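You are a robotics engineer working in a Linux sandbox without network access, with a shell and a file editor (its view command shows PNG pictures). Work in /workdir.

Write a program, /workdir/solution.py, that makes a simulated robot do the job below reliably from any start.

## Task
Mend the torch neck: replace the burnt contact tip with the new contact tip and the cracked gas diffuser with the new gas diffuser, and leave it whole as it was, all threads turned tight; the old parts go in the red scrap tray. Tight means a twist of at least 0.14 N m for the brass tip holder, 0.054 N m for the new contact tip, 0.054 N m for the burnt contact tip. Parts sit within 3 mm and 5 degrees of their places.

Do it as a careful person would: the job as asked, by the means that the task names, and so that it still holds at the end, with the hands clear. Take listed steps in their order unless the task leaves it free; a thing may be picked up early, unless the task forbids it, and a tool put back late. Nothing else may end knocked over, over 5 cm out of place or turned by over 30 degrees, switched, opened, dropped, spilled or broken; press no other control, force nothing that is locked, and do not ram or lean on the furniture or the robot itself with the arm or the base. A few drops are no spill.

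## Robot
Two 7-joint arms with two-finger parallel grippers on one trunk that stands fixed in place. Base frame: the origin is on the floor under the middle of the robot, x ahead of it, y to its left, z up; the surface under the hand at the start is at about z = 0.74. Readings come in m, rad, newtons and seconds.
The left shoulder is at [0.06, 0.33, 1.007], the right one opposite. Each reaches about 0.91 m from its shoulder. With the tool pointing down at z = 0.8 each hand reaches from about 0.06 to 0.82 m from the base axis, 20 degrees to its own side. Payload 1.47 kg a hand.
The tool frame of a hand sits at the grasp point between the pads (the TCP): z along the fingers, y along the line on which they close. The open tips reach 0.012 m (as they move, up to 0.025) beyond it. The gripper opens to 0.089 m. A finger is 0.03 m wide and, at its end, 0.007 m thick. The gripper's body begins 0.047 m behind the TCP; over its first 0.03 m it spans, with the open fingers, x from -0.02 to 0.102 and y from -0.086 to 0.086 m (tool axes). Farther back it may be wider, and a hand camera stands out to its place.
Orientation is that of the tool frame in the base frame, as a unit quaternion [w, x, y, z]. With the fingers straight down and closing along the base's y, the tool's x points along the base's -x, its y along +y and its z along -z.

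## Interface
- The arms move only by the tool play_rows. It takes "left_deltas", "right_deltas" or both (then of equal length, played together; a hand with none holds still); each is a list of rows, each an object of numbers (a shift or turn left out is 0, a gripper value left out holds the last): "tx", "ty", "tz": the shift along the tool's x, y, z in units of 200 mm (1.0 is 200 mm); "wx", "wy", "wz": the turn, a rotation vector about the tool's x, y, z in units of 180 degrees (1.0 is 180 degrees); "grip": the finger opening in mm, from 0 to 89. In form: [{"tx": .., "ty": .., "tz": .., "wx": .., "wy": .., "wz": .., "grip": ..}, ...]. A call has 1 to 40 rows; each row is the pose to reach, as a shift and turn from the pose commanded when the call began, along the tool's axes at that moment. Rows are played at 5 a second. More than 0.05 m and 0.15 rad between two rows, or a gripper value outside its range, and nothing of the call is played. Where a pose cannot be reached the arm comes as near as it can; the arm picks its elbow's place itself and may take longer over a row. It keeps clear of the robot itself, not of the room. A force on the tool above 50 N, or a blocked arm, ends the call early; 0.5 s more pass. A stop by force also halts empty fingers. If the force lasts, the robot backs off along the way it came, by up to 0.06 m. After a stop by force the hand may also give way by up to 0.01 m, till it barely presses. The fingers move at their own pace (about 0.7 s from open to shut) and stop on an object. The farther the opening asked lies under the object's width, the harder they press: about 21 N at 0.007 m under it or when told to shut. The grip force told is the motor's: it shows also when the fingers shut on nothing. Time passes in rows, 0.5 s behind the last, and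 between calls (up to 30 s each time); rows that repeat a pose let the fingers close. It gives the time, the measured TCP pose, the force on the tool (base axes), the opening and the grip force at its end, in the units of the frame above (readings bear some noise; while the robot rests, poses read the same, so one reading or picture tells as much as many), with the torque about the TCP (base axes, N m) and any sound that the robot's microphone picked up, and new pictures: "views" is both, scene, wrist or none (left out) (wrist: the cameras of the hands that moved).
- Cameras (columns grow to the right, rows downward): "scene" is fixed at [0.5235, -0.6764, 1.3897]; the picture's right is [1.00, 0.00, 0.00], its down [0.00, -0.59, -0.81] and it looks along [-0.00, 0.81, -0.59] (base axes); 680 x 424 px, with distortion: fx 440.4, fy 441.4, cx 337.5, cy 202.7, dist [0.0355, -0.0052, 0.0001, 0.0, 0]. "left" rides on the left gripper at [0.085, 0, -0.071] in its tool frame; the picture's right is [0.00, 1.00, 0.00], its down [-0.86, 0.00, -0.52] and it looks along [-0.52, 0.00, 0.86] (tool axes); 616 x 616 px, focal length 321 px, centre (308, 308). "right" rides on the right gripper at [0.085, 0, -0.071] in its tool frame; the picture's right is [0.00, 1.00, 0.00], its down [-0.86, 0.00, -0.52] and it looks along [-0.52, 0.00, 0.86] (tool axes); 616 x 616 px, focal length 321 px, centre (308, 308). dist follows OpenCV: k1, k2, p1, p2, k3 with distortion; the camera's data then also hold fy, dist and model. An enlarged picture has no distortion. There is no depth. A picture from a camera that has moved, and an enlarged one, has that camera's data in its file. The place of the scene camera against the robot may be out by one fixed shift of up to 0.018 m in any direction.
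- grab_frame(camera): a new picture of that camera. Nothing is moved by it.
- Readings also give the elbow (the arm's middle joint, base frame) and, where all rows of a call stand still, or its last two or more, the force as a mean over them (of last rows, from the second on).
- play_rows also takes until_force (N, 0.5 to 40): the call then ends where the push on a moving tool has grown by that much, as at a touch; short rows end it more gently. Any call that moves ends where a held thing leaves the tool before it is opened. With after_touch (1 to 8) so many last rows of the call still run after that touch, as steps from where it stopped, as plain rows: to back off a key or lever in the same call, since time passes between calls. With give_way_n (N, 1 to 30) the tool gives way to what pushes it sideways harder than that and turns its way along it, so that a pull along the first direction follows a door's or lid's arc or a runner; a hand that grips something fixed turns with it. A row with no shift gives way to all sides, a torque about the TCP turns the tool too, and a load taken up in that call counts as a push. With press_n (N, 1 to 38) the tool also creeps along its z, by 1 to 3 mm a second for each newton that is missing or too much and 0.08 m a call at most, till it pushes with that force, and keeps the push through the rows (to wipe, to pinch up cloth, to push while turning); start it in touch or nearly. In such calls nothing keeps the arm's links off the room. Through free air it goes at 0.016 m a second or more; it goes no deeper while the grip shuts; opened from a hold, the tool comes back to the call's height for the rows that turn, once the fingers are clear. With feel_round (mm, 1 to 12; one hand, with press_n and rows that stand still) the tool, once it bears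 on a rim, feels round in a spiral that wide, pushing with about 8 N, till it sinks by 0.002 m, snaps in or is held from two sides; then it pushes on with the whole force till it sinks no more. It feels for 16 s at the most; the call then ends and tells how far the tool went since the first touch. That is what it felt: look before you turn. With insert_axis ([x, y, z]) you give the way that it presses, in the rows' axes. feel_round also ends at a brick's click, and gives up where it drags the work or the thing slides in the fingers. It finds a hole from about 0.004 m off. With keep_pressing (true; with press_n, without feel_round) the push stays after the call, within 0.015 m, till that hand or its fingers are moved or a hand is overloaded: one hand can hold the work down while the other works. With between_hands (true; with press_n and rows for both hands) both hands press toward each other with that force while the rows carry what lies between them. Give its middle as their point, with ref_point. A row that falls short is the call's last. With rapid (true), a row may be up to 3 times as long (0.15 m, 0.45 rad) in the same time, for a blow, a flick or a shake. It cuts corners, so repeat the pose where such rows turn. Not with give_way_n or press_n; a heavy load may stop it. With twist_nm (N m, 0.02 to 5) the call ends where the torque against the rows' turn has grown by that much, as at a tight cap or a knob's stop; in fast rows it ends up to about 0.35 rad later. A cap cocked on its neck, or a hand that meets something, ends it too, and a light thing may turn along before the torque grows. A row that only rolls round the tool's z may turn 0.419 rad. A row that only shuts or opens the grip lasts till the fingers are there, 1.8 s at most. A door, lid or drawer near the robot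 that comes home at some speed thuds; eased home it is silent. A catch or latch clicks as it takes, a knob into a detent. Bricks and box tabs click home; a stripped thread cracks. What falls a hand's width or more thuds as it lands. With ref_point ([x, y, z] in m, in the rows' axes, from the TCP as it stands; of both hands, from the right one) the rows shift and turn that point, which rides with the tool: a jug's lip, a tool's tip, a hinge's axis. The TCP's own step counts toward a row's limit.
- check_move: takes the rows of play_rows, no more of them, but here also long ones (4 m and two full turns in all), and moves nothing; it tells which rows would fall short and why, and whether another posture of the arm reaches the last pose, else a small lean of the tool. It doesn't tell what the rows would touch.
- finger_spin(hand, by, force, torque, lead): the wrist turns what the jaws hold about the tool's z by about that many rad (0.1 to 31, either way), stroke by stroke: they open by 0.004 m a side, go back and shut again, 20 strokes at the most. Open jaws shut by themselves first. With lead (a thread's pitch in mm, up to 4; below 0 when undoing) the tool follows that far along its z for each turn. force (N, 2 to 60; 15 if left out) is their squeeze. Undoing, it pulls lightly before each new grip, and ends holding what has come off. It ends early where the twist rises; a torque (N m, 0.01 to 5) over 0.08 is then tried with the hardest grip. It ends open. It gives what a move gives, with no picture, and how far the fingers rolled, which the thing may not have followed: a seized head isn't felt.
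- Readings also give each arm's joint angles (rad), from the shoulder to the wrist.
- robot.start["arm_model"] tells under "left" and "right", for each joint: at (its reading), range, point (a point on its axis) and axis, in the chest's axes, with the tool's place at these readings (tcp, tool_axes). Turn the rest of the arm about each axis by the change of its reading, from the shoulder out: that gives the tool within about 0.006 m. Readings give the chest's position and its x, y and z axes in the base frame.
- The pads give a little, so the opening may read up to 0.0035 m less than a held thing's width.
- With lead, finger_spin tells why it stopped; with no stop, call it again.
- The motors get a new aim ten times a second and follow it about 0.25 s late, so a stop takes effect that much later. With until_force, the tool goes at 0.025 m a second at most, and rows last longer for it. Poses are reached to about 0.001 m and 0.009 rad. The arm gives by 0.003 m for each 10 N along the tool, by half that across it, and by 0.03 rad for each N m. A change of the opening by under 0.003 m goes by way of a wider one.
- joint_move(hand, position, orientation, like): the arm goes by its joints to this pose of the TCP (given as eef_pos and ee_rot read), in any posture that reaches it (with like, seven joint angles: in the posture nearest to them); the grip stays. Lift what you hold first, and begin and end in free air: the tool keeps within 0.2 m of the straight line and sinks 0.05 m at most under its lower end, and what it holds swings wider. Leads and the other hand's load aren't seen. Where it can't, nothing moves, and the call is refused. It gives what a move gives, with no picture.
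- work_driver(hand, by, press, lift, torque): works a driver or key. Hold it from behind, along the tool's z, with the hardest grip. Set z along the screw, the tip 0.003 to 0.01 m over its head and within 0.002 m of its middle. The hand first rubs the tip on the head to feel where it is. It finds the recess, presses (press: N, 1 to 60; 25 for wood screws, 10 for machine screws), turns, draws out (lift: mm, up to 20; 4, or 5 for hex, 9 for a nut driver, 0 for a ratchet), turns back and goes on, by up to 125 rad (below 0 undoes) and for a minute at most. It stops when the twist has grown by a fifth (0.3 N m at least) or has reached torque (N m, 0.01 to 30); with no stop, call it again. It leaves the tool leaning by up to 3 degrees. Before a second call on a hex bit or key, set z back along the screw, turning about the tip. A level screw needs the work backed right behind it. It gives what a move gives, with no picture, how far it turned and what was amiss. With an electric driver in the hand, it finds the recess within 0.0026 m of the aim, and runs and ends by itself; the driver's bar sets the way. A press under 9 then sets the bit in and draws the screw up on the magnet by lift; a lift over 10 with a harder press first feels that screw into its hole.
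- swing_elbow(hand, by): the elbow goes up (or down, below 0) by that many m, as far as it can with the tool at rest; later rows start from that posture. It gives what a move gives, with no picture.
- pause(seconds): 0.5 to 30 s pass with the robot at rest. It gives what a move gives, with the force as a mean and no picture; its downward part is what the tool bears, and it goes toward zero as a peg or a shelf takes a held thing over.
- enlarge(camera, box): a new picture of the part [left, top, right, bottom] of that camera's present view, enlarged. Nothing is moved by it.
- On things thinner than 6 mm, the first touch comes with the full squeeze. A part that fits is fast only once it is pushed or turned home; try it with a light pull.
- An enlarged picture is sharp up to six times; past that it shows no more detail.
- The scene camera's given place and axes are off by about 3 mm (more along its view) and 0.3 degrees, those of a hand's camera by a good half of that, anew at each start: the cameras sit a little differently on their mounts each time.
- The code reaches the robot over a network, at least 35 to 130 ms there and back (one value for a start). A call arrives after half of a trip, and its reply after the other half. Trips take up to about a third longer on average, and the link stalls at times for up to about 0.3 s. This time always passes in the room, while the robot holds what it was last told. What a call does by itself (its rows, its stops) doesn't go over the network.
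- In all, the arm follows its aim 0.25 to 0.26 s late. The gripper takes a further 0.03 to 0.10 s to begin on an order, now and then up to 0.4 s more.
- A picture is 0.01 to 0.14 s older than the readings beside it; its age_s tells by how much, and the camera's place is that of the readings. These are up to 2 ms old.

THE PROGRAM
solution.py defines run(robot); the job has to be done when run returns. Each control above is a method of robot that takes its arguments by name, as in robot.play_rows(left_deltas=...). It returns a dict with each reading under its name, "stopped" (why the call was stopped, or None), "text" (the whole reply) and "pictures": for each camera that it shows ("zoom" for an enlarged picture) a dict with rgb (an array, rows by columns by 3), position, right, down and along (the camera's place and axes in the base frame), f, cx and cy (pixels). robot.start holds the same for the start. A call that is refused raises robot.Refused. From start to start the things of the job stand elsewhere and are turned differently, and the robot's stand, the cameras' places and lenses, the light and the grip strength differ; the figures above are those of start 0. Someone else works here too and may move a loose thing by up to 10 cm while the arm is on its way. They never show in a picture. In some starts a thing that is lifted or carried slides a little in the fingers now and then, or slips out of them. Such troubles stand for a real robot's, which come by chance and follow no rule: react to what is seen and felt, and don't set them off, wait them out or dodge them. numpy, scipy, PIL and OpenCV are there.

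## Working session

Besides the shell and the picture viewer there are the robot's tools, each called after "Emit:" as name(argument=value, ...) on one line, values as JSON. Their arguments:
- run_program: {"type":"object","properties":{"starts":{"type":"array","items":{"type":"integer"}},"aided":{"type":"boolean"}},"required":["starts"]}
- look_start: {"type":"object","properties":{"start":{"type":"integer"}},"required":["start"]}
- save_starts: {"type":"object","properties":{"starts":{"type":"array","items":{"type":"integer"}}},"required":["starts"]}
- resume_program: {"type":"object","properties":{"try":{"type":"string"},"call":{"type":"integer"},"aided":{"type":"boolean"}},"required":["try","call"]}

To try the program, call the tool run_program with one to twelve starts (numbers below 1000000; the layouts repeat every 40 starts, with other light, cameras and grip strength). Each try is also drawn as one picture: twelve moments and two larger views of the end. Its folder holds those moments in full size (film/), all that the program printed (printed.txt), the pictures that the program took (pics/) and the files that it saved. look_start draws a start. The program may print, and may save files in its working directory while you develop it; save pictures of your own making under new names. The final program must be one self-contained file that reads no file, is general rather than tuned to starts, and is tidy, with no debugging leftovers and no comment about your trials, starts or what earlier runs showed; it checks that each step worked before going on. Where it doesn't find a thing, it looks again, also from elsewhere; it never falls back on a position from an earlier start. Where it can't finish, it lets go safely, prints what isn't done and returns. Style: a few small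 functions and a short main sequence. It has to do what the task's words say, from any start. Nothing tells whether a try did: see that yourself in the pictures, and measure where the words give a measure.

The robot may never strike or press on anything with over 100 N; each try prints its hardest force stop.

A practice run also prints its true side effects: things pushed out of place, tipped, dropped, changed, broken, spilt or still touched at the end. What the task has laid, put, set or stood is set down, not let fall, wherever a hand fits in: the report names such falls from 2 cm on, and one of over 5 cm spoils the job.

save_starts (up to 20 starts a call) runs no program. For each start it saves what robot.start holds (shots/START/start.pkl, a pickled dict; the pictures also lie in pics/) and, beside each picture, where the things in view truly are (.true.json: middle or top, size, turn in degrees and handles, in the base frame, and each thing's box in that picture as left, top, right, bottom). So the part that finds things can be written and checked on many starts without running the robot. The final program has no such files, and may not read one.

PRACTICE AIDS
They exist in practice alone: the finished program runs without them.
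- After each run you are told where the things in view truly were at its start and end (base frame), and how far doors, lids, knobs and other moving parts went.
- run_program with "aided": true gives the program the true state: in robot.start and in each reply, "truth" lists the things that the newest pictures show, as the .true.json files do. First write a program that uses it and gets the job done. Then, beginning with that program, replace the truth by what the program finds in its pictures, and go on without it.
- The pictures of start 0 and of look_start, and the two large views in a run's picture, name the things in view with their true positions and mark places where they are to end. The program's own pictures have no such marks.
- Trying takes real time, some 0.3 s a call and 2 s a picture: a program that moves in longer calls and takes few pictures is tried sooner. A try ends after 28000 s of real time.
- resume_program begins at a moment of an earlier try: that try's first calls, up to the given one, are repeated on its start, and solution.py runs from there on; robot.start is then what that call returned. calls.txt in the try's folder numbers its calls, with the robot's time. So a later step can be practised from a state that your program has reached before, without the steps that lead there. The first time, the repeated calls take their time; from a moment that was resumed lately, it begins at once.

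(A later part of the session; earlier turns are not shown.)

```bash
cd /workdir; ls; ls tmp bak src; cat tmp/build.sh; cat tmp/x7.py; cat tmp/x4.py; wc -l src/*
```

```text
bak
pics
runs
shots
solution.py
src
start0
tmp
bak:
v1
v2
v3
v4

src:
a_base.py
b_vision.py
c_hand.py
d_bench.py
e_job.py
z_debug.py

tmp:
a.png
ba.py
ba2.py
build.sh
c1.py
c2.py
cams.py
col.txt
current_debug.py
e10.py
e11.py
e12.py
e13.py
e2.py
e3.py
e4.py
e5.py
e6.py
e7.py
e8.py
e9.py
ed.py
geo.py
hs0.png
hs20.png
ld.py
leaf.jpg
lib.py
log.txt
m1.png
mont.py
mounts.pkl
o1.py
o10.py
o11.py
o12.py
o2.py
o3.py
o4.py
o5.py
o6.py
o7.py
o8.py
o9.py
off.py
s.jpg
sheet.py
sheet0.png
sheet12.png
sheet24.png
sheet36.png
v1.py
v2.py
v3.py
x1.py
x2.py
x3.py
x4.py
x5.py
x6.py
x7.py
#!/bin/bash
cd /workdir
python - "$@" <<'P'
import sys
parts=['a_base','b_vision','c_hand','d_bench','e_job']
s='\n\n'.join(open(f'src/{p}.py').read() for p in parts)
if 'final' in sys.argv:
    s=''.join(l for l in s.splitlines(True) if '# DEBUG' not in l)
else:
    s+='\n\n'+open('src/z_debug.py').read()
    for a in sys.argv[1:]: s+='\n\n'+open(a).read()
open('solution.py','w').write(s); compile(s,'solution.py','exec'); print(len(s.splitlines()),'lines')
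P
def ladder(bench, hand, label, name, sign, steps):
    """Turn by small steps and read the mean twist and the part's true yaw."""
    out = []
    def torque():
        return np.mean([hand.call('pause', seconds=1)[hand.name + '_torque'][2] for _ in range(4)])
    def yaw():
        hand.zoom(at(bench.torch, 0.89), 0.05)
        return _dbg['truth'].get(name, {}).get('yaw')
    for d in steps:
        if d: hand.call('play_rows', **{hand.name + '_deltas': [dict(wz=sign * d * k / 4 / 180) for k in (1, 2, 3, 4)]})
        out.append(f'{torque():+.3f}@{yaw()}')
    print(label, ' '.join(out))

def fit_nozzle(bench):
    hand, part = bench.torch_hands()[0], bench.new_tip
    reach_round_torch(bench, hand, part.seat + part.hold, part.opening, turn=150)
    print('open', np.mean([hand.call('pause', seconds=1)[hand.name + '_torque'][2] for _ in range(6)]).round(3))
    hand.grip(0)
    ladder(bench, hand, 'tip, tightening', 'new contact tip', 1, [0, .5, .5, .5, .5, 1, 1, 1, 1])
    hand.grip(0.03)
    reach_round_torch(bench, hand, part.seat + part.hold, part.opening, turn=150)
    hand.grip(0)
    ladder(bench, hand, 'tip, loosening', 'new contact tip', -1, [0, .5, .5, .5, .5, 1, 1, 2, 2, 4, 4, 8])
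    hand.grip(0.03)
def probe(hand, label, sign, limits, span, rate=0.5):
    out, y0 = [], hand.angles[0]
    for lim in limits:
        r = hand.call('play_rows', **{hand.name + '_deltas': [dict(wz=sign * d / 180) for d in np.arange(rate, span + 0.01, rate)]}, twist_nm=lim)
        out.append(f"{lim}:{y0 - hand.angles[0]:.1f}{'S' if r['stopped'] else '-'}({r[hand.name + '_torque'][2]:.2f})")
    print(label, ' '.join(out))

def true_yaw(bench, hand, name):
    hand.zoom(at(bench.torch, 0.88), 0.05)
    return _dbg['truth'].get(name, {}).get('yaw')

def run(robot):
    bench = Bench(robot)
    attempt(bench, survey); attempt(bench, remove_nozzle); attempt(bench, scrap, bench.old_diffuser)
    hand = bench.torch_hands()[0]
    reach_round_torch(bench, hand, HEXAGON + 0.0015, 0.032, turn=120 - hand.side * hand.bearing(bench.torch) % 60)
    hand.grip(0)
    print('yaw', true_yaw(bench, hand, 'brass tip holder'))
    probe(hand, 'tighten', 1, [0.06, 0.09, 0.12, 0.15, 0.18, 0.21], 15)
    print('yaw', true_yaw(bench, hand, 'brass tip holder'))
    probe(hand, 'loosen', -1, [0.05, 0.07, 0.09, 0.11, 0.13, 0.16, 0.2], 5)
    print('yaw', true_yaw(bench, hand, 'brass tip holder'))
    probe(hand, 'back', -1, [0.3], 20, 1)
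    print('yaw', true_yaw(bench, hand, 'brass tip holder'))
    probe(hand, 'tighten', 1, [0.06, 0.06, 0.06, 0.09, 0.12, 0.15, 0.18, 0.21, 0.24], 20)
    print('yaw', true_yaw(bench, hand, 'brass tip holder'))
    hand.grip(0.032)
    part = bench.old_tip
    reach_round_torch(bench, hand, part.seat + part.hold, part.opening, turn=150)
    hand.grip(0)
    print('tip yaw', true_yaw(bench, hand, 'burnt contact tip'))
    probe(hand, 'tip tighten', 1, [0.04, 0.05, 0.06, 0.07, 0.08, 0.09], 15)
    print('tip yaw', true_yaw(bench, hand, 'burnt contact tip'))
    probe(hand, 'tip loosen', -1, [0.04, 0.05, 0.06, 0.07, 0.08, 0.09], 5)
    print('tip yaw', true_yaw(bench, hand, 'burnt contact tip'))
    hand.grip(0.03)
   74 src/a_base.py
  209 src/b_vision.py
  241 src/c_hand.py
  300 src/d_bench.py
  444 src/e_job.py
   45 src/z_debug.py
 1313 total
```

```bash
cd /workdir; cat src/e_job.py
```

```text
# ---- Working at the torch ----

def over_torch(bench, hand, turn=45, **options):
    """Bring a hand upright over the torch, its wrist wound by that many degrees from its stop."""
    angles = (hand.bearing(bench.torch) + hand.side * turn, 0)
    if hand is not bench.hand or apart(hand.pos, bench.torch) > 0.005 or abs(hand.angles[1]) > 3:
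        bench.use(hand).travel(bench.torch, angles)
    if hand.pos[2] < TORCH_TOP + 0.04:
        hand.glide(at(hand.pos, TORCH_TOP + 0.045), step=0.015)
    hand.move(at(bench.torch, TORCH_TOP + 0.045), angles, **options)


def nozzle_miss(bench, hand, aim, radius):
    """How far from its expected place the hand's camera sees the nozzle on the torch, and the camera's axes."""
    expected = bench.nozzle.seated(bench.torch)
    view = hand.zoom(expected.middle + aim * UP, radius)
    pose, support = fit(NOZZLE_SHAPE, view, expected, shifts(*np.eye(3) * 0.012))
    show('calib', hand, bench.nozzle, view, pose, support)  # DEBUG
    if support < FAIR_MATCH:
        raise Retry('the nozzle is not where it was seen')
    return pose.middle - expected.middle, view.axes


def calibrate(bench, hand):
    """Find the camera's mounting error, and the torch's exact place, from the nozzle seen from three sides."""
    misses, effects = [], []
    for turn in (215, 130, 45):
        over_torch(bench, hand, turn, grip=0.05)
        miss, axes = nozzle_miss(bench, hand, 0.02, 0.036)
        misses.extend(miss)
        effects.extend(np.c_[np.eye(3)[:, :2], -axes])
    errors = np.linalg.lstsq(effects, misses, rcond=None)[0]
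    say(f'calibrated {hand.name} torch {bench.torch[:2] + errors[:2]} offset {errors[2:] * 1000} miss {np.abs(effects @ errors - misses).max() * 1000:.2f}')  # DEBUG
    if np.abs(effects @ errors - misses).max() > 0.001:
        raise Retry('the views of the nozzle disagree')
    bench.torch = hand.torch = bench.torch + at(errors, 0)
    hand.offset = hand.offset + errors[2:]


def calibrate_afar(bench, hand):
    """Find the camera's mounting error from one view of the nozzle, whose place is known."""
    toward = hand.bearing(bench.torch)
    place = at(bench.torch - 0.085 * heading(toward), TRAVEL_Z + 0.01)
    bench.use(hand).travel(place, (toward + 25 * hand.side, 0), grip=0.089)
    miss, axes = nozzle_miss(bench, hand, 0, 0.055)
    hand.offset, hand.torch = hand.offset - miss @ axes, bench.torch
    say(f'calibrated afar {hand.name} offset {hand.offset * 1000}')  # DEBUG


def survey(bench):
    """Find the torch, the tray and the new parts, and calibrate both hand cameras."""
    if not any(bench.spot_torch() for _ in bench.scan()):
        raise Retry('the torch is nowhere to be seen')
    bench.find_tray()
    bench.find(bench.new_tip)
    bench.find(bench.new_diffuser)
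    able = [hand for hand in bench.hands if hand.reaches(at(bench.torch, TRAVEL_Z + 0.006), DOWN)]
    bench.able = able or [nearest(bench.hands, bench.torch)]
    for hand in bench.torch_hands():
        calibrate(bench, hand)
    for hand in bench.hands:
        if hand not in bench.able:
            calibrate_afar(bench, hand)
    for part in bench.nozzle, bench.old_tip, bench.old_diffuser:
        part.on_torch = True


def height_on_torch(bench, hand, part):
    """How far above its seat the part sits on the torch; None if it is not there."""
    over_torch(bench, hand, grip=0.05)
    span = 0.12 * part.shape.length + 0.006
    home = part.seated(hand.torch)
    view = hand.zoom(home.middle + 0.008 * UP, 0.4 * part.shape.length + 0.02)
    motions = np.vstack([shifts(*np.diag([part.play, part.play, span])), turns(*np.eye(3)[:2] * 25 * part.play)])
    pose, support = fit(part.shape, view, part.seated(hand.torch, 0.8 * span), motions)
    show('on torch', hand, part, view, pose, support)  # DEBUG
    part.on_torch = support > FAINT_MATCH and has_colour(part, view, pose, hand.grey)
    say(f'   height {part.name} {(pose.middle[2] - home.middle[2]) * 1000:.1f} {part.on_torch}')  # DEBUG
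    return pose.middle[2] - home.middle[2] if part.on_torch else None


def reach_round_torch(bench, hand, fingertips, opening, turn=45):
    """Lower the open fingers round the torch until their tips are at that height."""
    over_torch(bench, hand, turn, grip=opening)
    if hand.lower(fingertips + FINGERTIP, force=6):
        raise Retry('the fingers met something on the torch')
    hand.centre(hand.torch)


def spin(hand, by, **options):
    return hand.call('finger_spin', hand=hand.name, by=by, lead=np.copysign(THREAD_PITCH, by), **options)['text']


def resists_pull(hand):
    """Whether what is between the fingers holds against a light pull."""
    hand.grip(0)
    return hand.glide(hand.pos + 0.004 * UP, step=0.001, until_force=5)


def take_off(bench, hand, part):
    """Take a part off the torch, if it is there: a tip unscrews, the others pull off."""
    height = height_on_torch(bench, hand, part)
    if height is None:
        return
    reach_round_torch(bench, hand, part.seat + height + part.hold, part.opening)
    held = hand.to_tool(part.seated(hand.torch, height))
    if part.shape is TIP_SHAPE and (height < 0.003 or resists_pull(hand)):
        if not any('come off' in spin(hand, -31, force=force) for force in (20, 60, 60)):
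            raise Retry(f'the {part.name} does not come off')
    hand.seize(part, hand.to_base(held))
    for _ in range(2):
        hand.glide(hand.pos + 0.018 * UP, step=0.003)
    hand.rise()
    hand.inspect()


# ---- Taking parts from the table and setting them down ----

def pinches(point, depth, yaws, pitches, edges=(0, 0.01, -0.01)):
    """Ways (cost, tcp, yaw, pitch) to get a point between the pads, whose lowest corner is depth below it."""
    options = []
    for yaw, pitch, edge in product(yaws, pitches, edges):
        cos, sin, _ = np.abs(heading(pitch))
        inward = min(depth / max(2 * sin, 1e-6), 0.015)
        pinch = np.array([np.sign(pitch) * (0.015 - inward) + edge, 0, FINGERTIP - (depth - inward * sin) / cos])
        if not (edge and pitch):
            options.append((abs(pitch) / 12 + 50 * abs(edge), point - orient(yaw, pitch).apply(pinch), yaw, pitch))
    return options


def grasps(bench, part, pose, pitches, waist=None):
    """Ways to pinch a resting part by its sides."""
    (middle, axis), shape = pose, part.shape
    if stands(axis):
        depth = 0.4 * (shape.length - part.hold)
        return pinches(at(middle, bench.floor(middle) + part.hold + depth), depth, range(0, 360, 15), pitches, [0])
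    point = middle + ((waist or part.waist) - shape.length / 2) * axis
    return pinches(point, shape.radius - 0.0015, (direction(axis), direction(-axis)), pitches)


def righting_grasp(bench, part, pose):
    """The way, if there is one, to take a lying part so steeply from its top end that the wrist can stand it up."""
    ways = [way for way in grasps(bench, part, pose, [STEEP]) if heading(way[2]) @ pose.axis > 0]
    return bench.plan(bench.hands, ways, part)


def choose_grasp(bench, part, hands, upright):
    """The best way to take a part: fit for the torch if it can be, else so that it can be turned or moved."""
    if stands(part.pose.axis):
        pitches = (STEEP + 90, STEEP) if upright and part.pose.axis[2] < 0 else (0,)
        way = bench.plan(hands, grasps(bench, part, part.pose, pitches), part)
    else:
        way = upright and abs(part.pose.axis[2]) < 0.05 and righting_grasp(bench, part, part.pose)
    for waist in part.waist, 0.3 * part.shape.length, 0.72 * part.shape.length:
        way = way or bench.plan(bench.hands, grasps(bench, part, part.pose, LEANS, waist), part)
    return way


def draw_clear(bench, part):
    """Pinch a part that lies hemmed in by its ends, and slide it to the roomier side; tells whether it did."""
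    (middle, axis), opening = part.pose, min(part.shape.length + 0.014, 0.089)
    sides = direction(axis) + np.array([90, -90])
    options = pinches(middle, part.shape.radius - 0.003, sides, LEANS)
    way = not stands(axis) and bench.plan(bench.hands, options, part, opening)
    if not way:
        return False
    hand, tcp, angles = way
    bench.use(hand).travel(tcp, angles, grip=opening)
    hand.move(at(tcp + bench.confirm(part), hand.pos[2]), angles)
    hand.lower(tcp[2], force=3)
    say(f'draw clear {part.name} {hand.name} {tcp} {np.round(angles)} short by {(hand.pos[2] - tcp[2]) * 1000:.1f}')  # DEBUG
    if hand.pos[2] > tcp[2] + 0.7 * part.shape.radius:
        return False
    side = max(sides, key=lambda side: min(bench.room(np.linspace(middle, middle + 0.04 * heading(side), 5)[1:], part)))
    hand.grip(0)
    hand.glide(hand.pos + 0.002 * UP + 0.04 * heading(side), step=0.005, until_force=4)
    hand.grip(opening)
    part.pose, part.last_seen = None, hand.pos
    hand.rise()
    return True


def pick(bench, part, hands, upright):
    """Take a loose part from the table, looking again from above it and on the way down."""
    if part.pose is None:
        bench.find(part)
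    for looks in range(5):
        way = choose_grasp(bench, part, hands, upright)
        if way is None:
            drawn = draw_clear(bench, part)
            raise Retry(f'the {part.name} lay hemmed in') if drawn else part.doubt('cannot be grasped')
        hand, tcp, angles = way
        if looks and hand is bench.hand and apart(hand.pos, tcp) < 0.012 and np.abs(hand.angles - angles).max() < 20:
            break
        bench.use(hand).travel(tcp, angles, grip=part.opening)
        bench.find(part)
    else:
        raise part.doubt('does not stay put')
    say(f'pick {part.name} {hand.name} {tcp} {np.round(angles)}')  # DEBUG
    over = part.pose.middle[2] + part.shape.rest_height(-part.pose.axis) + FINGERTIP + 0.006
    hand.travel(tcp, angles, grip=part.opening)
    hand.move(at(tcp, over + 0.009), angles, step=0.025)
    tcp = tcp + bench.confirm(part)
    hand.move(at(tcp, over), angles)
    if hand.lower(tcp[2] + 0.003, force=3):
        draw_clear(bench, part)
        raise Retry(f'the fingers met something beside the {part.name}')
    hand.glide(tcp, angles)
    hand.seize(part, part.pose)
    hand.glide(hand.pos + 0.03 * UP, step=0.01)
    hand.rise()
    hand.inspect()


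def placings(bench, part, place, pitches):
    """Ways (cost, tcp, yaw, pitch) to bring the held part to rest at a place; lying, it must be easy to stand up."""
    held, options = bench.hand.held, []
    for yaw, pitch in product(range(0, 360, 15), pitches):
        pose = bench.resting(part, place, orient(yaw, pitch).apply(held.axis))
        nearby = (moved(pose, np.array([-0.01, 0, 0, 0, 0, turn])) for turn in (-0.2, 0.2))
        settled = stands(pose.axis) or bench.tray_margin(place) > 0
        if settled or all(righting_grasp(bench, part, near) for near in nearby):
            options.append((abs(pitch) / 12, pose.middle - orient(yaw, pitch).apply(held.middle), yaw, pitch))
    return options


def put_down(bench, places, pitches, look):
    """Set the load down at the first of the places in reach; looks from above first. Tells whether it did."""
    hand, before = bench.hand, None
    part = hand.load
    for _ in range(4):
        ways = (bench.plan([hand], placings(bench, part, place, pitches()), part) for place in places())
        way = next(filter(None, ways), None)
        if way is None:
            return False
        _, tcp, angles = way
        if before is not None and apart(tcp, before) < 0.02:
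            break
        hand.travel(tcp, angles)
        hand.inspect()
        look()
        before = tcp
    say(f'put {part.name} {hand.name} {tcp} {np.round(angles)}')  # DEBUG
    hand.travel(tcp, angles)
    hand.glide(tcp + (0.02 + 0.4 * part.shape.length) * UP, angles, step=0.025)
    if not hand.lower(tcp[2] + 0.007):
        hand.lower(tcp[2] - 0.012, force=2, step=0.001)
    say(f'   touched at {(hand.pos[2] - tcp[2]) * 1000:.1f} mm, force {hand.read("force")}')  # DEBUG
    hand.release()
    hand.glide(hand.pos + (part.shape.length - part.hold + 0.005) * UP, step=0.008)
    hand.rise()
    return True


def set_aside(bench, takers):
    """Set the load down, standing if it can be, on a free spot that one of the takers reaches."""
    hand = bench.hand

    def places():
        return [spot for spot in bench.free_spots(hand.load)
                if any(taker.reaches(at(spot, TRAVEL_Z + 0.02), DOWN) for taker in takers)]

    def pitches():
        quarters = (hand.upright_pitch() + np.array([0, 90, -90, 180]) + 180) % 360 - 180
        return [pitch for pitch in quarters if -62 < pitch < 38][:1]

    if not put_down(bench, places, pitches, bench.look):
        raise Stuck(f'there is no room to set the {hand.load.name} down')


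def fetch(bench, part):
    """Get a part upright into a hand that reaches the torch, setting it down on the way as often as it takes."""
    for _ in range(6):
        if bench.hand.load is None:
            pick(bench, part, bench.torch_hands(), upright=True)
        hand = bench.hand
        aside, _, low = np.abs(hand.held.middle - (FINGERTIP + part.hold - part.shape.length / 2) * UP)
        if hand in bench.torch_hands() and abs(hand.upright_pitch()) < 3 and aside < 0.003 and low < 0.004:
            hand.travel(bench.torch, (hand.bearing(bench.torch) + hand.side * 45, 0))
            if hand.inspect():
                return hand
        set_aside(bench, bench.torch_hands())
    raise Retry(f'the {part.name} does not sit well in the fingers')


# ---- The steps of the job ----

def tray_places(bench, part):
    """Places in the tray, starting from one end of it for the tip and from the other for the diffuser."""
    along = bench.tray.axis * np.sign(bench.tray.axis[1]) * (1 if part is bench.old_tip else -1)
    steps = product((0.022, 0.032, 0, -0.022, -0.032), (0, 0.012, -0.012))
    places = [bench.tray.middle + a * along + b * np.cross(UP, along) for a, b in steps]
    return [place for place in places if all(apart(place, other.pose.middle) > 0.028 for other in bench.others(part))]


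def scrap(bench, part):
    """Take an old part off the torch and see it into the tray."""
    if part.on_torch:
        take_off(bench, nearest(bench.torch_hands(), bench.tray.middle), part)
    for _ in range(4):
        if bench.hand.load is None:
            bench.find(part)
            bench.find_tray()
            if bench.tray_margin(part.pose.middle) > 0.005:
                return
            pick(bench, part, [nearest(bench.hands, bench.tray.middle)], upright=False)
        if not put_down(bench, lambda: tray_places(bench, part), lambda: (0, 15, -15, 30, -30), bench.find_tray):
            set_aside(bench, [hand for hand in bench.hands if hand is not bench.hand])
    raise Retry(f'the {part.name} is not in the tray')


def remove_nozzle(bench):
    """Pull the nozzle off and stand it aside."""
    if bench.nozzle.on_torch:
        take_off(bench, bench.torch_hands()[0], bench.nozzle)
    if bench.hand.load:
        set_aside(bench, bench.torch_hands())
    bench.find(bench.nozzle)


def tighten(hand, by, torque, force):
    """Screw in until the torque has been reached twice."""
    reached = 0
    for _ in range(5):
        reached += 'rose to the torque' in spin(hand, by, torque=torque, force=force)
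        if reached == 2:
            return
    raise Retry('the thread does not come tight')


def tighten_holder(bench):
    """Turn the brass holder tight by the flats of its hexagon."""
    hand = bench.torch_hands()[0]
    flats = 120 - hand.side * hand.bearing(bench.torch) % 60
    reach_round_torch(bench, hand, HEXAGON + 0.0015, 0.032, turn=flats)
    tighten(hand, 3, torque=HOLDER_TORQUE, force=30)


def insert(bench, part, entry, depth):
    """Fetch a part and bring its foot down the torch's axis past the level entry, by depth at least."""
    hand = fetch(bench, part)
    angles = (hand.angles[0], hand.upright_pitch())
    home = part.seated(hand.torch).middle - orient(*angles).apply(hand.held.middle)
    start = home + (entry - part.seat) * UP
    hand.move(at(start, hand.pos[2]), angles)
    hand.lower(start[2] + 0.005)
    hand.centre(start)
    hand.lower(home[2] - 0.001, force=3, step=0.0015)
    say(f'   insert {part.name}: in by {(start - hand.pos) * 1000} force {hand.read("force")}')  # DEBUG
    if hand.pos[2] > start[2] - depth:
        hand.play([(hand.pos, hand.rot)] * 2, press_n=8, feel_round=3)
        say(f'   felt round: in by {(start - hand.pos) * 1000} force {hand.read("force")}')  # DEBUG
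    if hand.pos[2] > start[2] - depth and not resists_pull(hand):
        hand.rise()
        set_aside(bench, bench.torch_hands())
        raise Retry(f'the {part.name} did not go in')
    part.on_torch = True
    return hand


def is_home(bench, part):
    height = height_on_torch(bench, bench.torch_hands()[0], part) if part.on_torch else None
    return height is not None and abs(height) < 0.0018


def fit_diffuser(bench):
    """Slide the new diffuser over the holder."""
    part = bench.new_diffuser
    if part.on_torch:
        take_off(bench, bench.torch_hands()[0], part)
    insert(bench, part, HOLDER_TOP, 0.012).release()
    if not is_home(bench, part):
        raise Retry(f'the {part.name} is not home')


def fit_tip(bench):
    """Screw the new tip into the holder."""
    part = bench.new_tip
    if part.on_torch:
        take_off(bench, bench.torch_hands()[0], part)
    hand = insert(bench, part, HOLDER_TOP, 0.001)
    hand.load = None
    tighten(hand, 31, torque=TIP_TORQUE, force=20)
    if not is_home(bench, part):
        raise Retry(f'the {part.name} is not home')


def fit_nozzle(bench):
    """Slide the nozzle on, then push it home by its rim with the fingertips."""
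    part, hand = bench.nozzle, bench.torch_hands()[0]
    if not part.on_torch or height_on_torch(bench, hand, part) is None:
        hand = insert(bench, part, TORCH_TOP, 0.06)
        hand.release()
    for depth in 0.012, 0.013, 0.015:
        over_torch(bench, hand)
        hand.grip(0.012)
        hand.centre(hand.torch)
        hand.lower(TORCH_TOP + FINGERTIP - depth, force=30, step=0.002)
        say(f'   pushed to {(hand.pos[2] - TORCH_TOP - FINGERTIP) * 1000:.1f} force {hand.read("force")}')  # DEBUG
        if is_home(bench, part):
            return
    raise Retry(f'the {part.name} is not home')


def attempt(bench, step, *parts):
    """Do a step, and do it again when something goes amiss."""
    for _ in range(8):
        try:
            return step(bench, *parts)
        except Retry as trouble:
            last = trouble
            say(f'RETRY {step.__name__}: {trouble}')  # DEBUG
    raise Stuck(last)


def withdraw(bench):
    """Set down what is held, and take both hands clear."""
    if bench.hand.load:
        set_aside(bench, bench.hands)
    for hand in bench.by_turn(bench.hands):
        bench.park(hand)


def run(robot):
    bench = Bench(robot)
    start(robot, bench)  # DEBUG
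    steps = [('finding the things', survey), ('taking the nozzle off', remove_nozzle),
             ('scrapping the cracked diffuser', scrap, bench.old_diffuser), ('tightening the holder', tighten_holder),
             ('scrapping the burnt tip', scrap, bench.old_tip), ('checking the tray', scrap, bench.old_diffuser),
             ('fitting the new diffuser', fit_diffuser),
             ('fitting the new tip', fit_tip), ('putting the nozzle back', fit_nozzle)]
    try:
        while steps:
            say(f'== {steps[0][0]}')  # DEBUG
            attempt(bench, *steps[0][1:])
            steps.pop(0)
    except Stuck as trouble:
        say(f'STUCK {trouble}')  # DEBUG
        print(f'Stopped, as {trouble}. Not done: {", ".join(step[0] for step in steps)}.')
    try:
        attempt(bench, withdraw)
    except Stuck as trouble:
        print(f'The hands are not clear, as {trouble}.')
    finish(bench)  # DEBUG
```

```bash
cd /workdir; cat src/a_base.py src/c_hand.py src/z_debug.py
```

```text
"""Mends the torch neck: swaps the contact tip and the gas diffuser and tightens every thread."""
from collections import namedtuple
from functools import cached_property
from itertools import chain, product

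import cv2
import numpy as np
from scipy import ndimage
from scipy.spatial.transform import Rotation as Rot

UP = np.array([0.0, 0.0, 1.0])
DOWN = Rot.from_quat([0, 1, 0, 0])  # the tool pointing straight down
TABLE = 0.74
PLATE_TOP, BLOCK_TOP, TRAY_RIM = TABLE + 0.006, TABLE + 0.011, TABLE + 0.025
HEXAGON, HOLDER_TOP, TORCH_TOP = TABLE + 0.124, TABLE + 0.154, TABLE + 0.18
TRAVEL_Z = TORCH_TOP + 0.08
TRAY_SIZE = np.array([0.118, 0.088])
THREAD_PITCH = 1.25  # mm
HOLDER_TORQUE, TIP_TORQUE = 0.2, 0.08  # N m, with a margin over what counts as tight
FINGERTIP = 0.025  # how far the shut fingers reach beyond the TCP
FINGER_ROW = 358  # a hand camera sees its own fingers below this row
LEANS = (0, 12, -12, 24, -24, 35, -35, -46, -58)  # pitches at which a lying part may be taken
STEEP = -58  # a lying part taken at this pitch stands upright a quarter turn on
LOOKOUTS = ((0.49, 0.06, 1.15, 0), (0.5, 0.24, 1.13, 15), (0.34, 0.1, 1.15, 0), (0.56, 0.14, 1.07, 90))  # x, y, z, yaw
MISSES = 3  # vain looks at one place before it is passed over
CLEAR_MATCH, GOOD_MATCH, FAIR_MATCH, FAINT_MATCH = 0.6, 0.5, 0.42, 0.3  # how well an outline lies on edges
CELL = 0.002
GRID = np.stack(np.meshgrid(np.arange(0.16, 0.92, CELL), np.arange(-0.56, 0.62, CELL), indexing='ij'), -1)

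Pose = namedtuple('Pose', 'middle axis')


class Stuck(Exception):
    """A step cannot be finished."""


class Retry(Exception):
    """Something went amiss that a fresh look and another go may mend."""


def orient(yaw, pitch=0.0):
    """Tool orientation: turned by yaw about the vertical, leaning by pitch toward its camera (degrees)."""
    return Rot.from_euler('ZY', [yaw, -pitch], degrees=True) * DOWN


def at(point, z):
    return np.array([point[0], point[1], z])


def apart(a, b):
    """The level distance between two points."""
    return float(np.hypot(a[0] - b[0], a[1] - b[1]))


def unit(vectors):
    return vectors / np.maximum(np.linalg.norm(vectors, axis=-1, keepdims=True), 1e-12)


def heading(degrees):
    return np.array([np.cos(np.radians(degrees)), np.sin(np.radians(degrees)), 0.0])


def direction(vector):
    return np.degrees(np.arctan2(vector[1], vector[0]))


def stands(axis):
    return abs(axis[2]) > 0.99


def column(middle, radius, top, foot=TABLE):
    """Points on an upright cylinder."""
    ring = np.array([at(middle, 0) + radius * heading(a) for a in range(0, 360, 30)])
    return np.vstack([ring + z * UP for z in np.arange(top, foot, -0.012)])
# ---- The parts and the hands ----

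class Part:
    """A loose part. Heights: seat, of its foot on the torch over the table; hold, of the fingertips over its
    foot when it is taken standing; waist, of the point over its foot where it is pinched when it lies."""

    def __init__(self, name, shape, colour, seat, hold, waist):
        self.name, self.shape, self.colour = name, shape, colour
        self.seat, self.hold, self.waist, self.width = TABLE + seat, hold, waist, 2 * shape.radius
        self.opening, self.play = self.width + 0.014, shape.length / 80
        self.pose, self.last_seen, self.on_torch, self.misses = None, None, False, []

    def seated(self, torch, height=0.0):
        """Its pose on a torch at that place, so far above its seat."""
        return Pose(at(torch, self.seat + height + self.shape.length / 2), UP)

    def body(self, margin=0.0):
        """Points that enclose it."""
        spine = self.pose.middle + np.outer([-0.4, 0, 0.4], self.shape.length * self.pose.axis)
        return np.vstack([column(point, self.shape.radius + margin, point[2] + self.shape.radius) for point in spine])

    def doubt(self, why):
        """Forget its pose, so that it is sought elsewhere first."""
        self.misses += [self.pose.middle] * MISSES
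        self.pose = None
        return Retry(f'the {self.name} {why}')


class Hand:
    """One arm with its gripper and camera."""

    def __init__(self, robot, name, readings):
        self.robot, self.name, self.readings = robot, name, readings
        self.side = 1 if name == 'left' else -1
        self.shoulder = np.array(readings['chest position']) + readings['arm_model'][name]['point'][0]
        first = View(readings['pictures'][name])
        self.lens = (self.rot.inv().apply(first.pos - self.pos), self.rot.inv().as_matrix() @ first.axes, first)
        self.grey = np.median(first.rgb[100:FINGER_ROW].reshape(-1, 3), axis=0)
        self.home = {'position': self.pos.tolist(), 'orientation': self.read('ee_rot').tolist(),
                     'like': self.read('joint angles').tolist()}
        self.offset, self.still, self.failures = np.zeros(3), True, []
        self.torch = self.load = self.held = None

    def call(self, control, **arguments):
        try:
            reply = getattr(self.robot, control)(**arguments)
        except self.robot.Refused as refusal:
            raise Retry(f'the robot refused a move: {refusal}')
        self.readings.update(reply)
        self.still = control in ('pause', 'grab_frame', 'enlarge')
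        trace(self, control, arguments, reply)  # DEBUG
        return reply

    def read(self, what):
        return np.array(self.readings[f'{self.name}_{what}'])

    @property
    def pos(self):
        return self.read('eef_pos')

    @property
    def rot(self):
        return Rot.from_quat(np.roll(self.read('ee_rot'), -1))

    @property
    def width(self):
        return float(self.read('gripper_width'))

    def bearing(self, point):
        return direction(point - self.shoulder)

    @property
    def angles(self):
        """Yaw, counted through the wrist's whole range, and pitch."""
        _, across, along = self.rot.as_matrix().T
        yaw = np.degrees(np.arctan2(-across[0], across[1]))
        wound = self.bearing(self.pos) + self.side * (np.degrees(self.read('joint angles')[6]) + 180)
        pitch = np.degrees(np.arctan2(along @ heading(yaw), -along[2]))
        return np.array([yaw + 360 * np.round((wound - yaw) / 360), pitch])

    def wind(self, yaw, point):
        """The same yaw within the wrist's range at that point, or None in the wrist's dead sector."""
        turn = self.side * (yaw - self.bearing(point)) % 360
        return self.bearing(point) + self.side * turn if 24 < turn < 325 else None

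    def reaches(self, pos, rot):
        """Whether a tool pose leaves the arm neither stretched, nor folded, nor across the trunk."""
        along = rot.apply(UP)
        wrist = pos - 0.247 * along - self.shoulder
        depth = wrist @ along
        stretch = np.hypot(depth, np.linalg.norm(wrist - depth * along) - 0.076)
        return 0.22 < stretch < 0.636 and wrist[0] > 0.1 and wrist[1] * self.side > -0.52

    def holds(self, part):
        return -0.0045 < self.width - part.width < 0.0015

    def rest(self):
        """Wait till the arm and the fingers are still, and make sure that the load is still there."""
        if not self.still:
            self.call('pause', seconds=0.5)
        if self.load and not self.holds(self.load):
            part, self.load = self.load, None
            part.last_seen, part.on_torch = self.pos, apart(self.pos, self.torch) < 0.05
            raise Retry(f'the {part.name} slipped out of the fingers')

    def play(self, poses, grip=None, **options):
        """Play poses given in the base frame as rows; returns why they stopped, or None."""
        back, rows = self.rot.inv(), []
        for pos, rot in poses:
            steps = np.r_[back.apply(pos - self.pos) / 0.2, (back * rot).as_rotvec() / np.pi]
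            rows.append(dict(zip(('tx', 'ty', 'tz', 'wx', 'wy', 'wz'), steps.tolist())))
            if grip is not None:
                rows[-1]['grip'] = round(grip * 1000, 1)
        stopped = self.call('play_rows', **{f'{self.name}_deltas': rows}, **options)['stopped']
        if self.load and (stopped or not self.holds(self.load)):
            self.rest()
        return stopped

    def glide(self, pos, angles=None, step=0.04, **options):
        """Go along a straight line, step m a row; returns why it stopped early, or None."""
        while True:
            here, now = self.pos, self.angles
            turn = np.zeros(2) if angles is None else angles - now
            count = int(max(np.linalg.norm(pos - here) / step, np.abs(turn).sum() / 7.5)) + 1
            shares = np.arange(1, min(count, 22) + 1) / count
            rots = [self.rot if angles is None else orient(*(now + share * turn)) for share in shares]
            stopped = self.play(zip(here + np.outer(shares, pos - here), rots), **options)
            progress = np.linalg.norm(self.pos - here) / step + np.abs(self.angles - now).sum() / 7.5
            if stopped or count <= 22 or progress < 8:
                return stopped

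    def is_at(self, pos, angles):
        return np.linalg.norm(pos - self.pos) < 0.0025 and np.abs(self.angles - angles).max() < 1.5

    def drawn_in(self, point, z):
        """A place at an easy distance from the shoulder, toward a point."""
        return at(self.shoulder + 0.48 * heading(self.bearing(point)), z)

    def move(self, pos, angles, grip=None, **options):
        """Go to a pose through free air; an arm that cannot get there draws back and takes up its first posture."""
        for _ in range(3):
            if not self.is_at(pos, angles) or (grip and abs(self.width - grip) > 0.003):
                self.glide(pos, angles, grip=grip, **options)
        if not self.is_at(pos, angles):
            self.failures.append((pos, angles[0]))
            self.rise()
            if self.pos[2] > self.clear_height() - 0.03:
                self.glide(self.drawn_in(self.pos, TRAVEL_Z + 0.07), (self.angles[0], 0))
                self.call('joint_move', hand=self.name, **self.home)
            raise Retry(f'the {self.name} hand did not get where it was sent')

    def centre(self, point):
        """Close in on the vertical through a point by small nudges, as the joints move in steps."""
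        for _ in range(6):
            self.rest()
            if apart(self.pos, point) < 0.0005:
                break
            self.glide(self.pos + 0.6 * at(point - self.pos, 0))

    def clear_height(self):
        """The height at which the hand and its load pass over the torch."""
        hang = 0 if self.load is None else self.load.shape.length / 2 + self.held.middle[2]
        return max(TRAVEL_Z, TORCH_TOP + 0.035 + hang)

    def rise(self):
        if self.pos[2] < self.clear_height() - 0.005:
            self.glide(at(self.pos, self.clear_height()), step=0.025)

    def travel(self, pos, angles, **options):
        """Rise and cross above everything on the table, to end over pos; awkward turns are made upright, drawn in."""
        self.rise()
        goal, now = at(pos, max(pos[2], self.clear_height())), self.angles
        way = zip(np.linspace(self.pos, goal, 14)[1:-1], np.linspace(now, angles, 14)[1:-1])
        steep = abs(angles[0] - now[0]) > 35 and max(abs(angles[1]), abs(now[1])) > 20
        if steep or not all(self.reaches(point, orient(*turn)) for point, turn in way):
            self.move(self.drawn_in(self.pos, goal[2]), (now[0], 0))
            self.move(self.drawn_in(goal, goal[2]), (angles[0], 0))
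        self.move(goal, angles, **options)

    def lower(self, z, force=4, step=0.005):
        """Go straight down to z, or only until something is touched; tells whether something was."""
        return bool(self.glide(at(self.pos, z), step=step, until_force=force))

    def grip(self, width):
        self.play([(self.pos, self.rot)], grip=width)

    def seize(self, part, pose):
        """Shut the fingers on a part that has this pose; they centre it between them."""
        self.grip(0)
        if not self.holds(part):
            self.grip(part.opening)
            raise Retry(f'the fingers missed the {part.name}')
        middle, axis = self.to_tool(pose)
        self.load, self.held = part, Pose(middle * [1, 0, 1], unit(axis * [1, 0, 1]))
        part.pose, part.on_torch, part.misses = None, False, []

    def release(self):
        part, self.load = self.load, None
        part.pose = None if part.on_torch else self.to_base(self.held)
        self.grip(self.width + 0.012)

    def to_tool(self, pose):
        return Pose(self.rot.inv().apply(pose.middle - self.pos), self.rot.inv().apply(pose.axis))

    def to_base(self, pose):
        return Pose(self.pos + self.rot.apply(pose.middle), self.rot.apply(pose.axis))

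    def upright_pitch(self):
        """The pitch at which the load stands upright."""
        x, _, z = self.held.axis
        return np.degrees(np.arctan2(-x, -z))

    def look(self):
        self.rest()
        return View(self.call('grab_frame', camera=self.name)['pictures'][self.name], self.offset)

    def zoom(self, point, radius):
        """An enlarged picture of the ball of that radius round a point."""
        self.rest()
        place, axes, lens = self.lens
        local = (self.rot.inv().apply(point - self.pos) - place) @ axes - self.offset
        half = int(np.clip(lens.f * radius / local[2], 52, 300))
        u, v = np.clip(lens.centre + lens.f * local[:2] / local[2], half, len(lens.rgb) - half).astype(int).tolist()
        reply = self.call('enlarge', camera=self.name, box=[u - half, v - half, u + half, v + half])
        return View(reply['pictures']['zoom'], self.offset)

    def inspect(self):
        """Look at the load and note how it sits in the fingers; tells whether it sits as it did."""
        length, expected, (x, y, z) = self.load.shape.length, self.to_base(self.held), self.rot.as_matrix().T
        view, shape = self.zoom(expected.middle, 0.55 * length + 0.016), Pinched(self.load.shape, y)
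        near = np.vstack([shifts(0.001 * x, 0.0015 * y, 0.002 * z), turns(0.03 * y)])
        far = np.vstack([shifts(0.003 * x, 0.0015 * y, 0.004 * z), turns(0.08 * y)])
        slides = product(np.arange(0.003, 0.45 * length, 0.007), (0, 0.16, -0.16, 0.32, -0.32))
        guesses = (search(shape, view, moved(expected, np.r_[-drop * UP, tilt * y]), far) for drop, tilt in slides)
        pose, match = best_of(fit(shape, view, guess, near) for guess in chain([expected], guesses))
        slid = np.linalg.norm(np.array([x, z]) @ (pose.middle - expected.middle))
        same = slid < 0.003 and pose.axis @ expected.axis > 0.999
        show('inspect', self, self.load, view, pose, match, same)  # DEBUG
        if match > FAIR_MATCH and not same:
            self.held = Pose(self.to_tool(pose).middle * [1, 0, 1], self.to_tool(pose).axis)
        return match > FAIR_MATCH and same
import pickle
np.set_printoptions(precision=4, suppress=True, linewidth=200)
_dbg = dict(n=0, t=0, log=None, ims=[], truth={}, events=[], pic=None)
def say(text):
    if _dbg['log'] is None: _dbg['log'] = open('log.txt', 'w')
    _dbg['log'].write(f"[{_dbg['t']:6.1f}] {text}\n"); _dbg['log'].flush()
    if text.startswith(('RETRY', 'STUCK', 'SLID')): _dbg['events'].append(f"{_dbg['t']:.0f} {text}")
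def start(robot, bench):
    _dbg['bench'] = bench
def trace(hand, control, arguments, reply):
    _dbg['t'] = reply.get('t', _dbg['t']); _dbg['n'] += 1
    if control in ('grab_frame', 'enlarge'):
        _dbg['truth'] = {t['name']: t for t in reply.get('truth') or []}
        _dbg['pic'] = list(reply['pictures'].values())[0]
        return
    extra = [l for l in reply['text'].split('\n') if l and not l.startswith(('left_', 'right_', 'chest', 't:', 'right joints', 'left joints'))]
    rows = arguments.get(hand.name + '_deltas')
    opts = {k: v for k, v in arguments.items() if not k.endswith('deltas') and k not in ('hand', 'seconds')}
    if rows and 'grip' in rows[-1]: opts['grip'] = rows[-1]['grip']
    say(f"      .{_dbg['n']} {hand.name[0]} {control[:6]} {len(rows or [])} {opts or ''} p{hand.pos} a{hand.angles.round(1)} w{hand.width*1000:.1f}/{hand.read('gripper_force')} F{hand.read('force')} Tz{hand.read('torque')[2]} j{hand.read('joint angles').round(1)} {'!! ' + str(extra) if (extra and control != 'pause') or reply['stopped'] or 'heard' in reply['text'] else ''}")
def show(tag, hand, part, view, pose, support, unmoved=None):
    im = np.clip(view.rgb[:, :, ::-1] * 1.4, 0, 255).astype(np.uint8).copy()
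    for p in view.pixel(part.shape.edges(pose, view.pos)[0]):
        if np.all(np.abs(p) < 3000): cv2.circle(im, (int(p[0] * 16), int(p[1] * 16)), 22, (0, 255, 0), -1, cv2.LINE_AA, 4)
    im = cv2.resize(im, (220, 220), interpolation=cv2.INTER_AREA)
    cv2.putText(im, f"{_dbg['t']:.0f} {tag[:7]} {part.name[:9]} {support:.2f}", (2, 14), 0, 0.42, (0, 255, 255), 1)
    _dbg['ims'].append(im)
    ims = _dbg['ims'] + [np.zeros_like(im)] * (-len(_dbg['ims']) % 8)
    cv2.imwrite('fits.jpg', np.vstack([np.hstack(ims[i:i + 8]) for i in range(0, len(ims), 8)]))
    local = hand.to_tool(pose)
    true = _dbg['truth'].get('copper nozzle' if part.name == 'nozzle' else part.name)
    if tag == 'inspect':
        where = f'same={unmoved} tool {(local.middle * 1000).round(1)} ax {local.axis.round(3)} exp {(hand.held.middle * 1000).round(1)}'
        if true: where += f" TRUE {(hand.rot.inv().apply(np.array(true['centre']) - hand.pos) * 1000).round(1)} tilt {true['tilt']}"
        if not unmoved or support < CLEAR_MATCH: say(f'SLID s={support:.2f} {part.name} by {((local.middle - hand.held.middle) * 1000).round(1)} {np.degrees(local.axis[0] - hand.held.axis[0]):.1f} deg')
    else:
        where = f'{pose.middle} ax {pose.axis.round(2)}' + (f" TRUE {true['centre']} tilt {true['tilt']}" if true else '')
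    say(f"   see#{_dbg['n']} {tag} {part.name} {hand.name[0]} s={support:.2f} {where}")
    meta = dict(tag=tag, n=_dbg['n'], part=part.name, offset=hand.offset, pos=hand.pos, quat=hand.rot.as_quat(), held=tuple(hand.held) if hand.held else None, pose=tuple(pose), true=true, grey=hand.grey, support=support,
                cam={k: v for k, v in _dbg['pic'].items() if k != 'rgb'})
    _dbg.setdefault('meta', []).append(meta)
    pickle.dump(_dbg['meta'], open('meta.pkl', 'wb'))
def finish(bench):
    print('t', _dbg['t'], 'calls', _dbg['n'])
    for e in _dbg['events'][:12]: print(e[:110])
```

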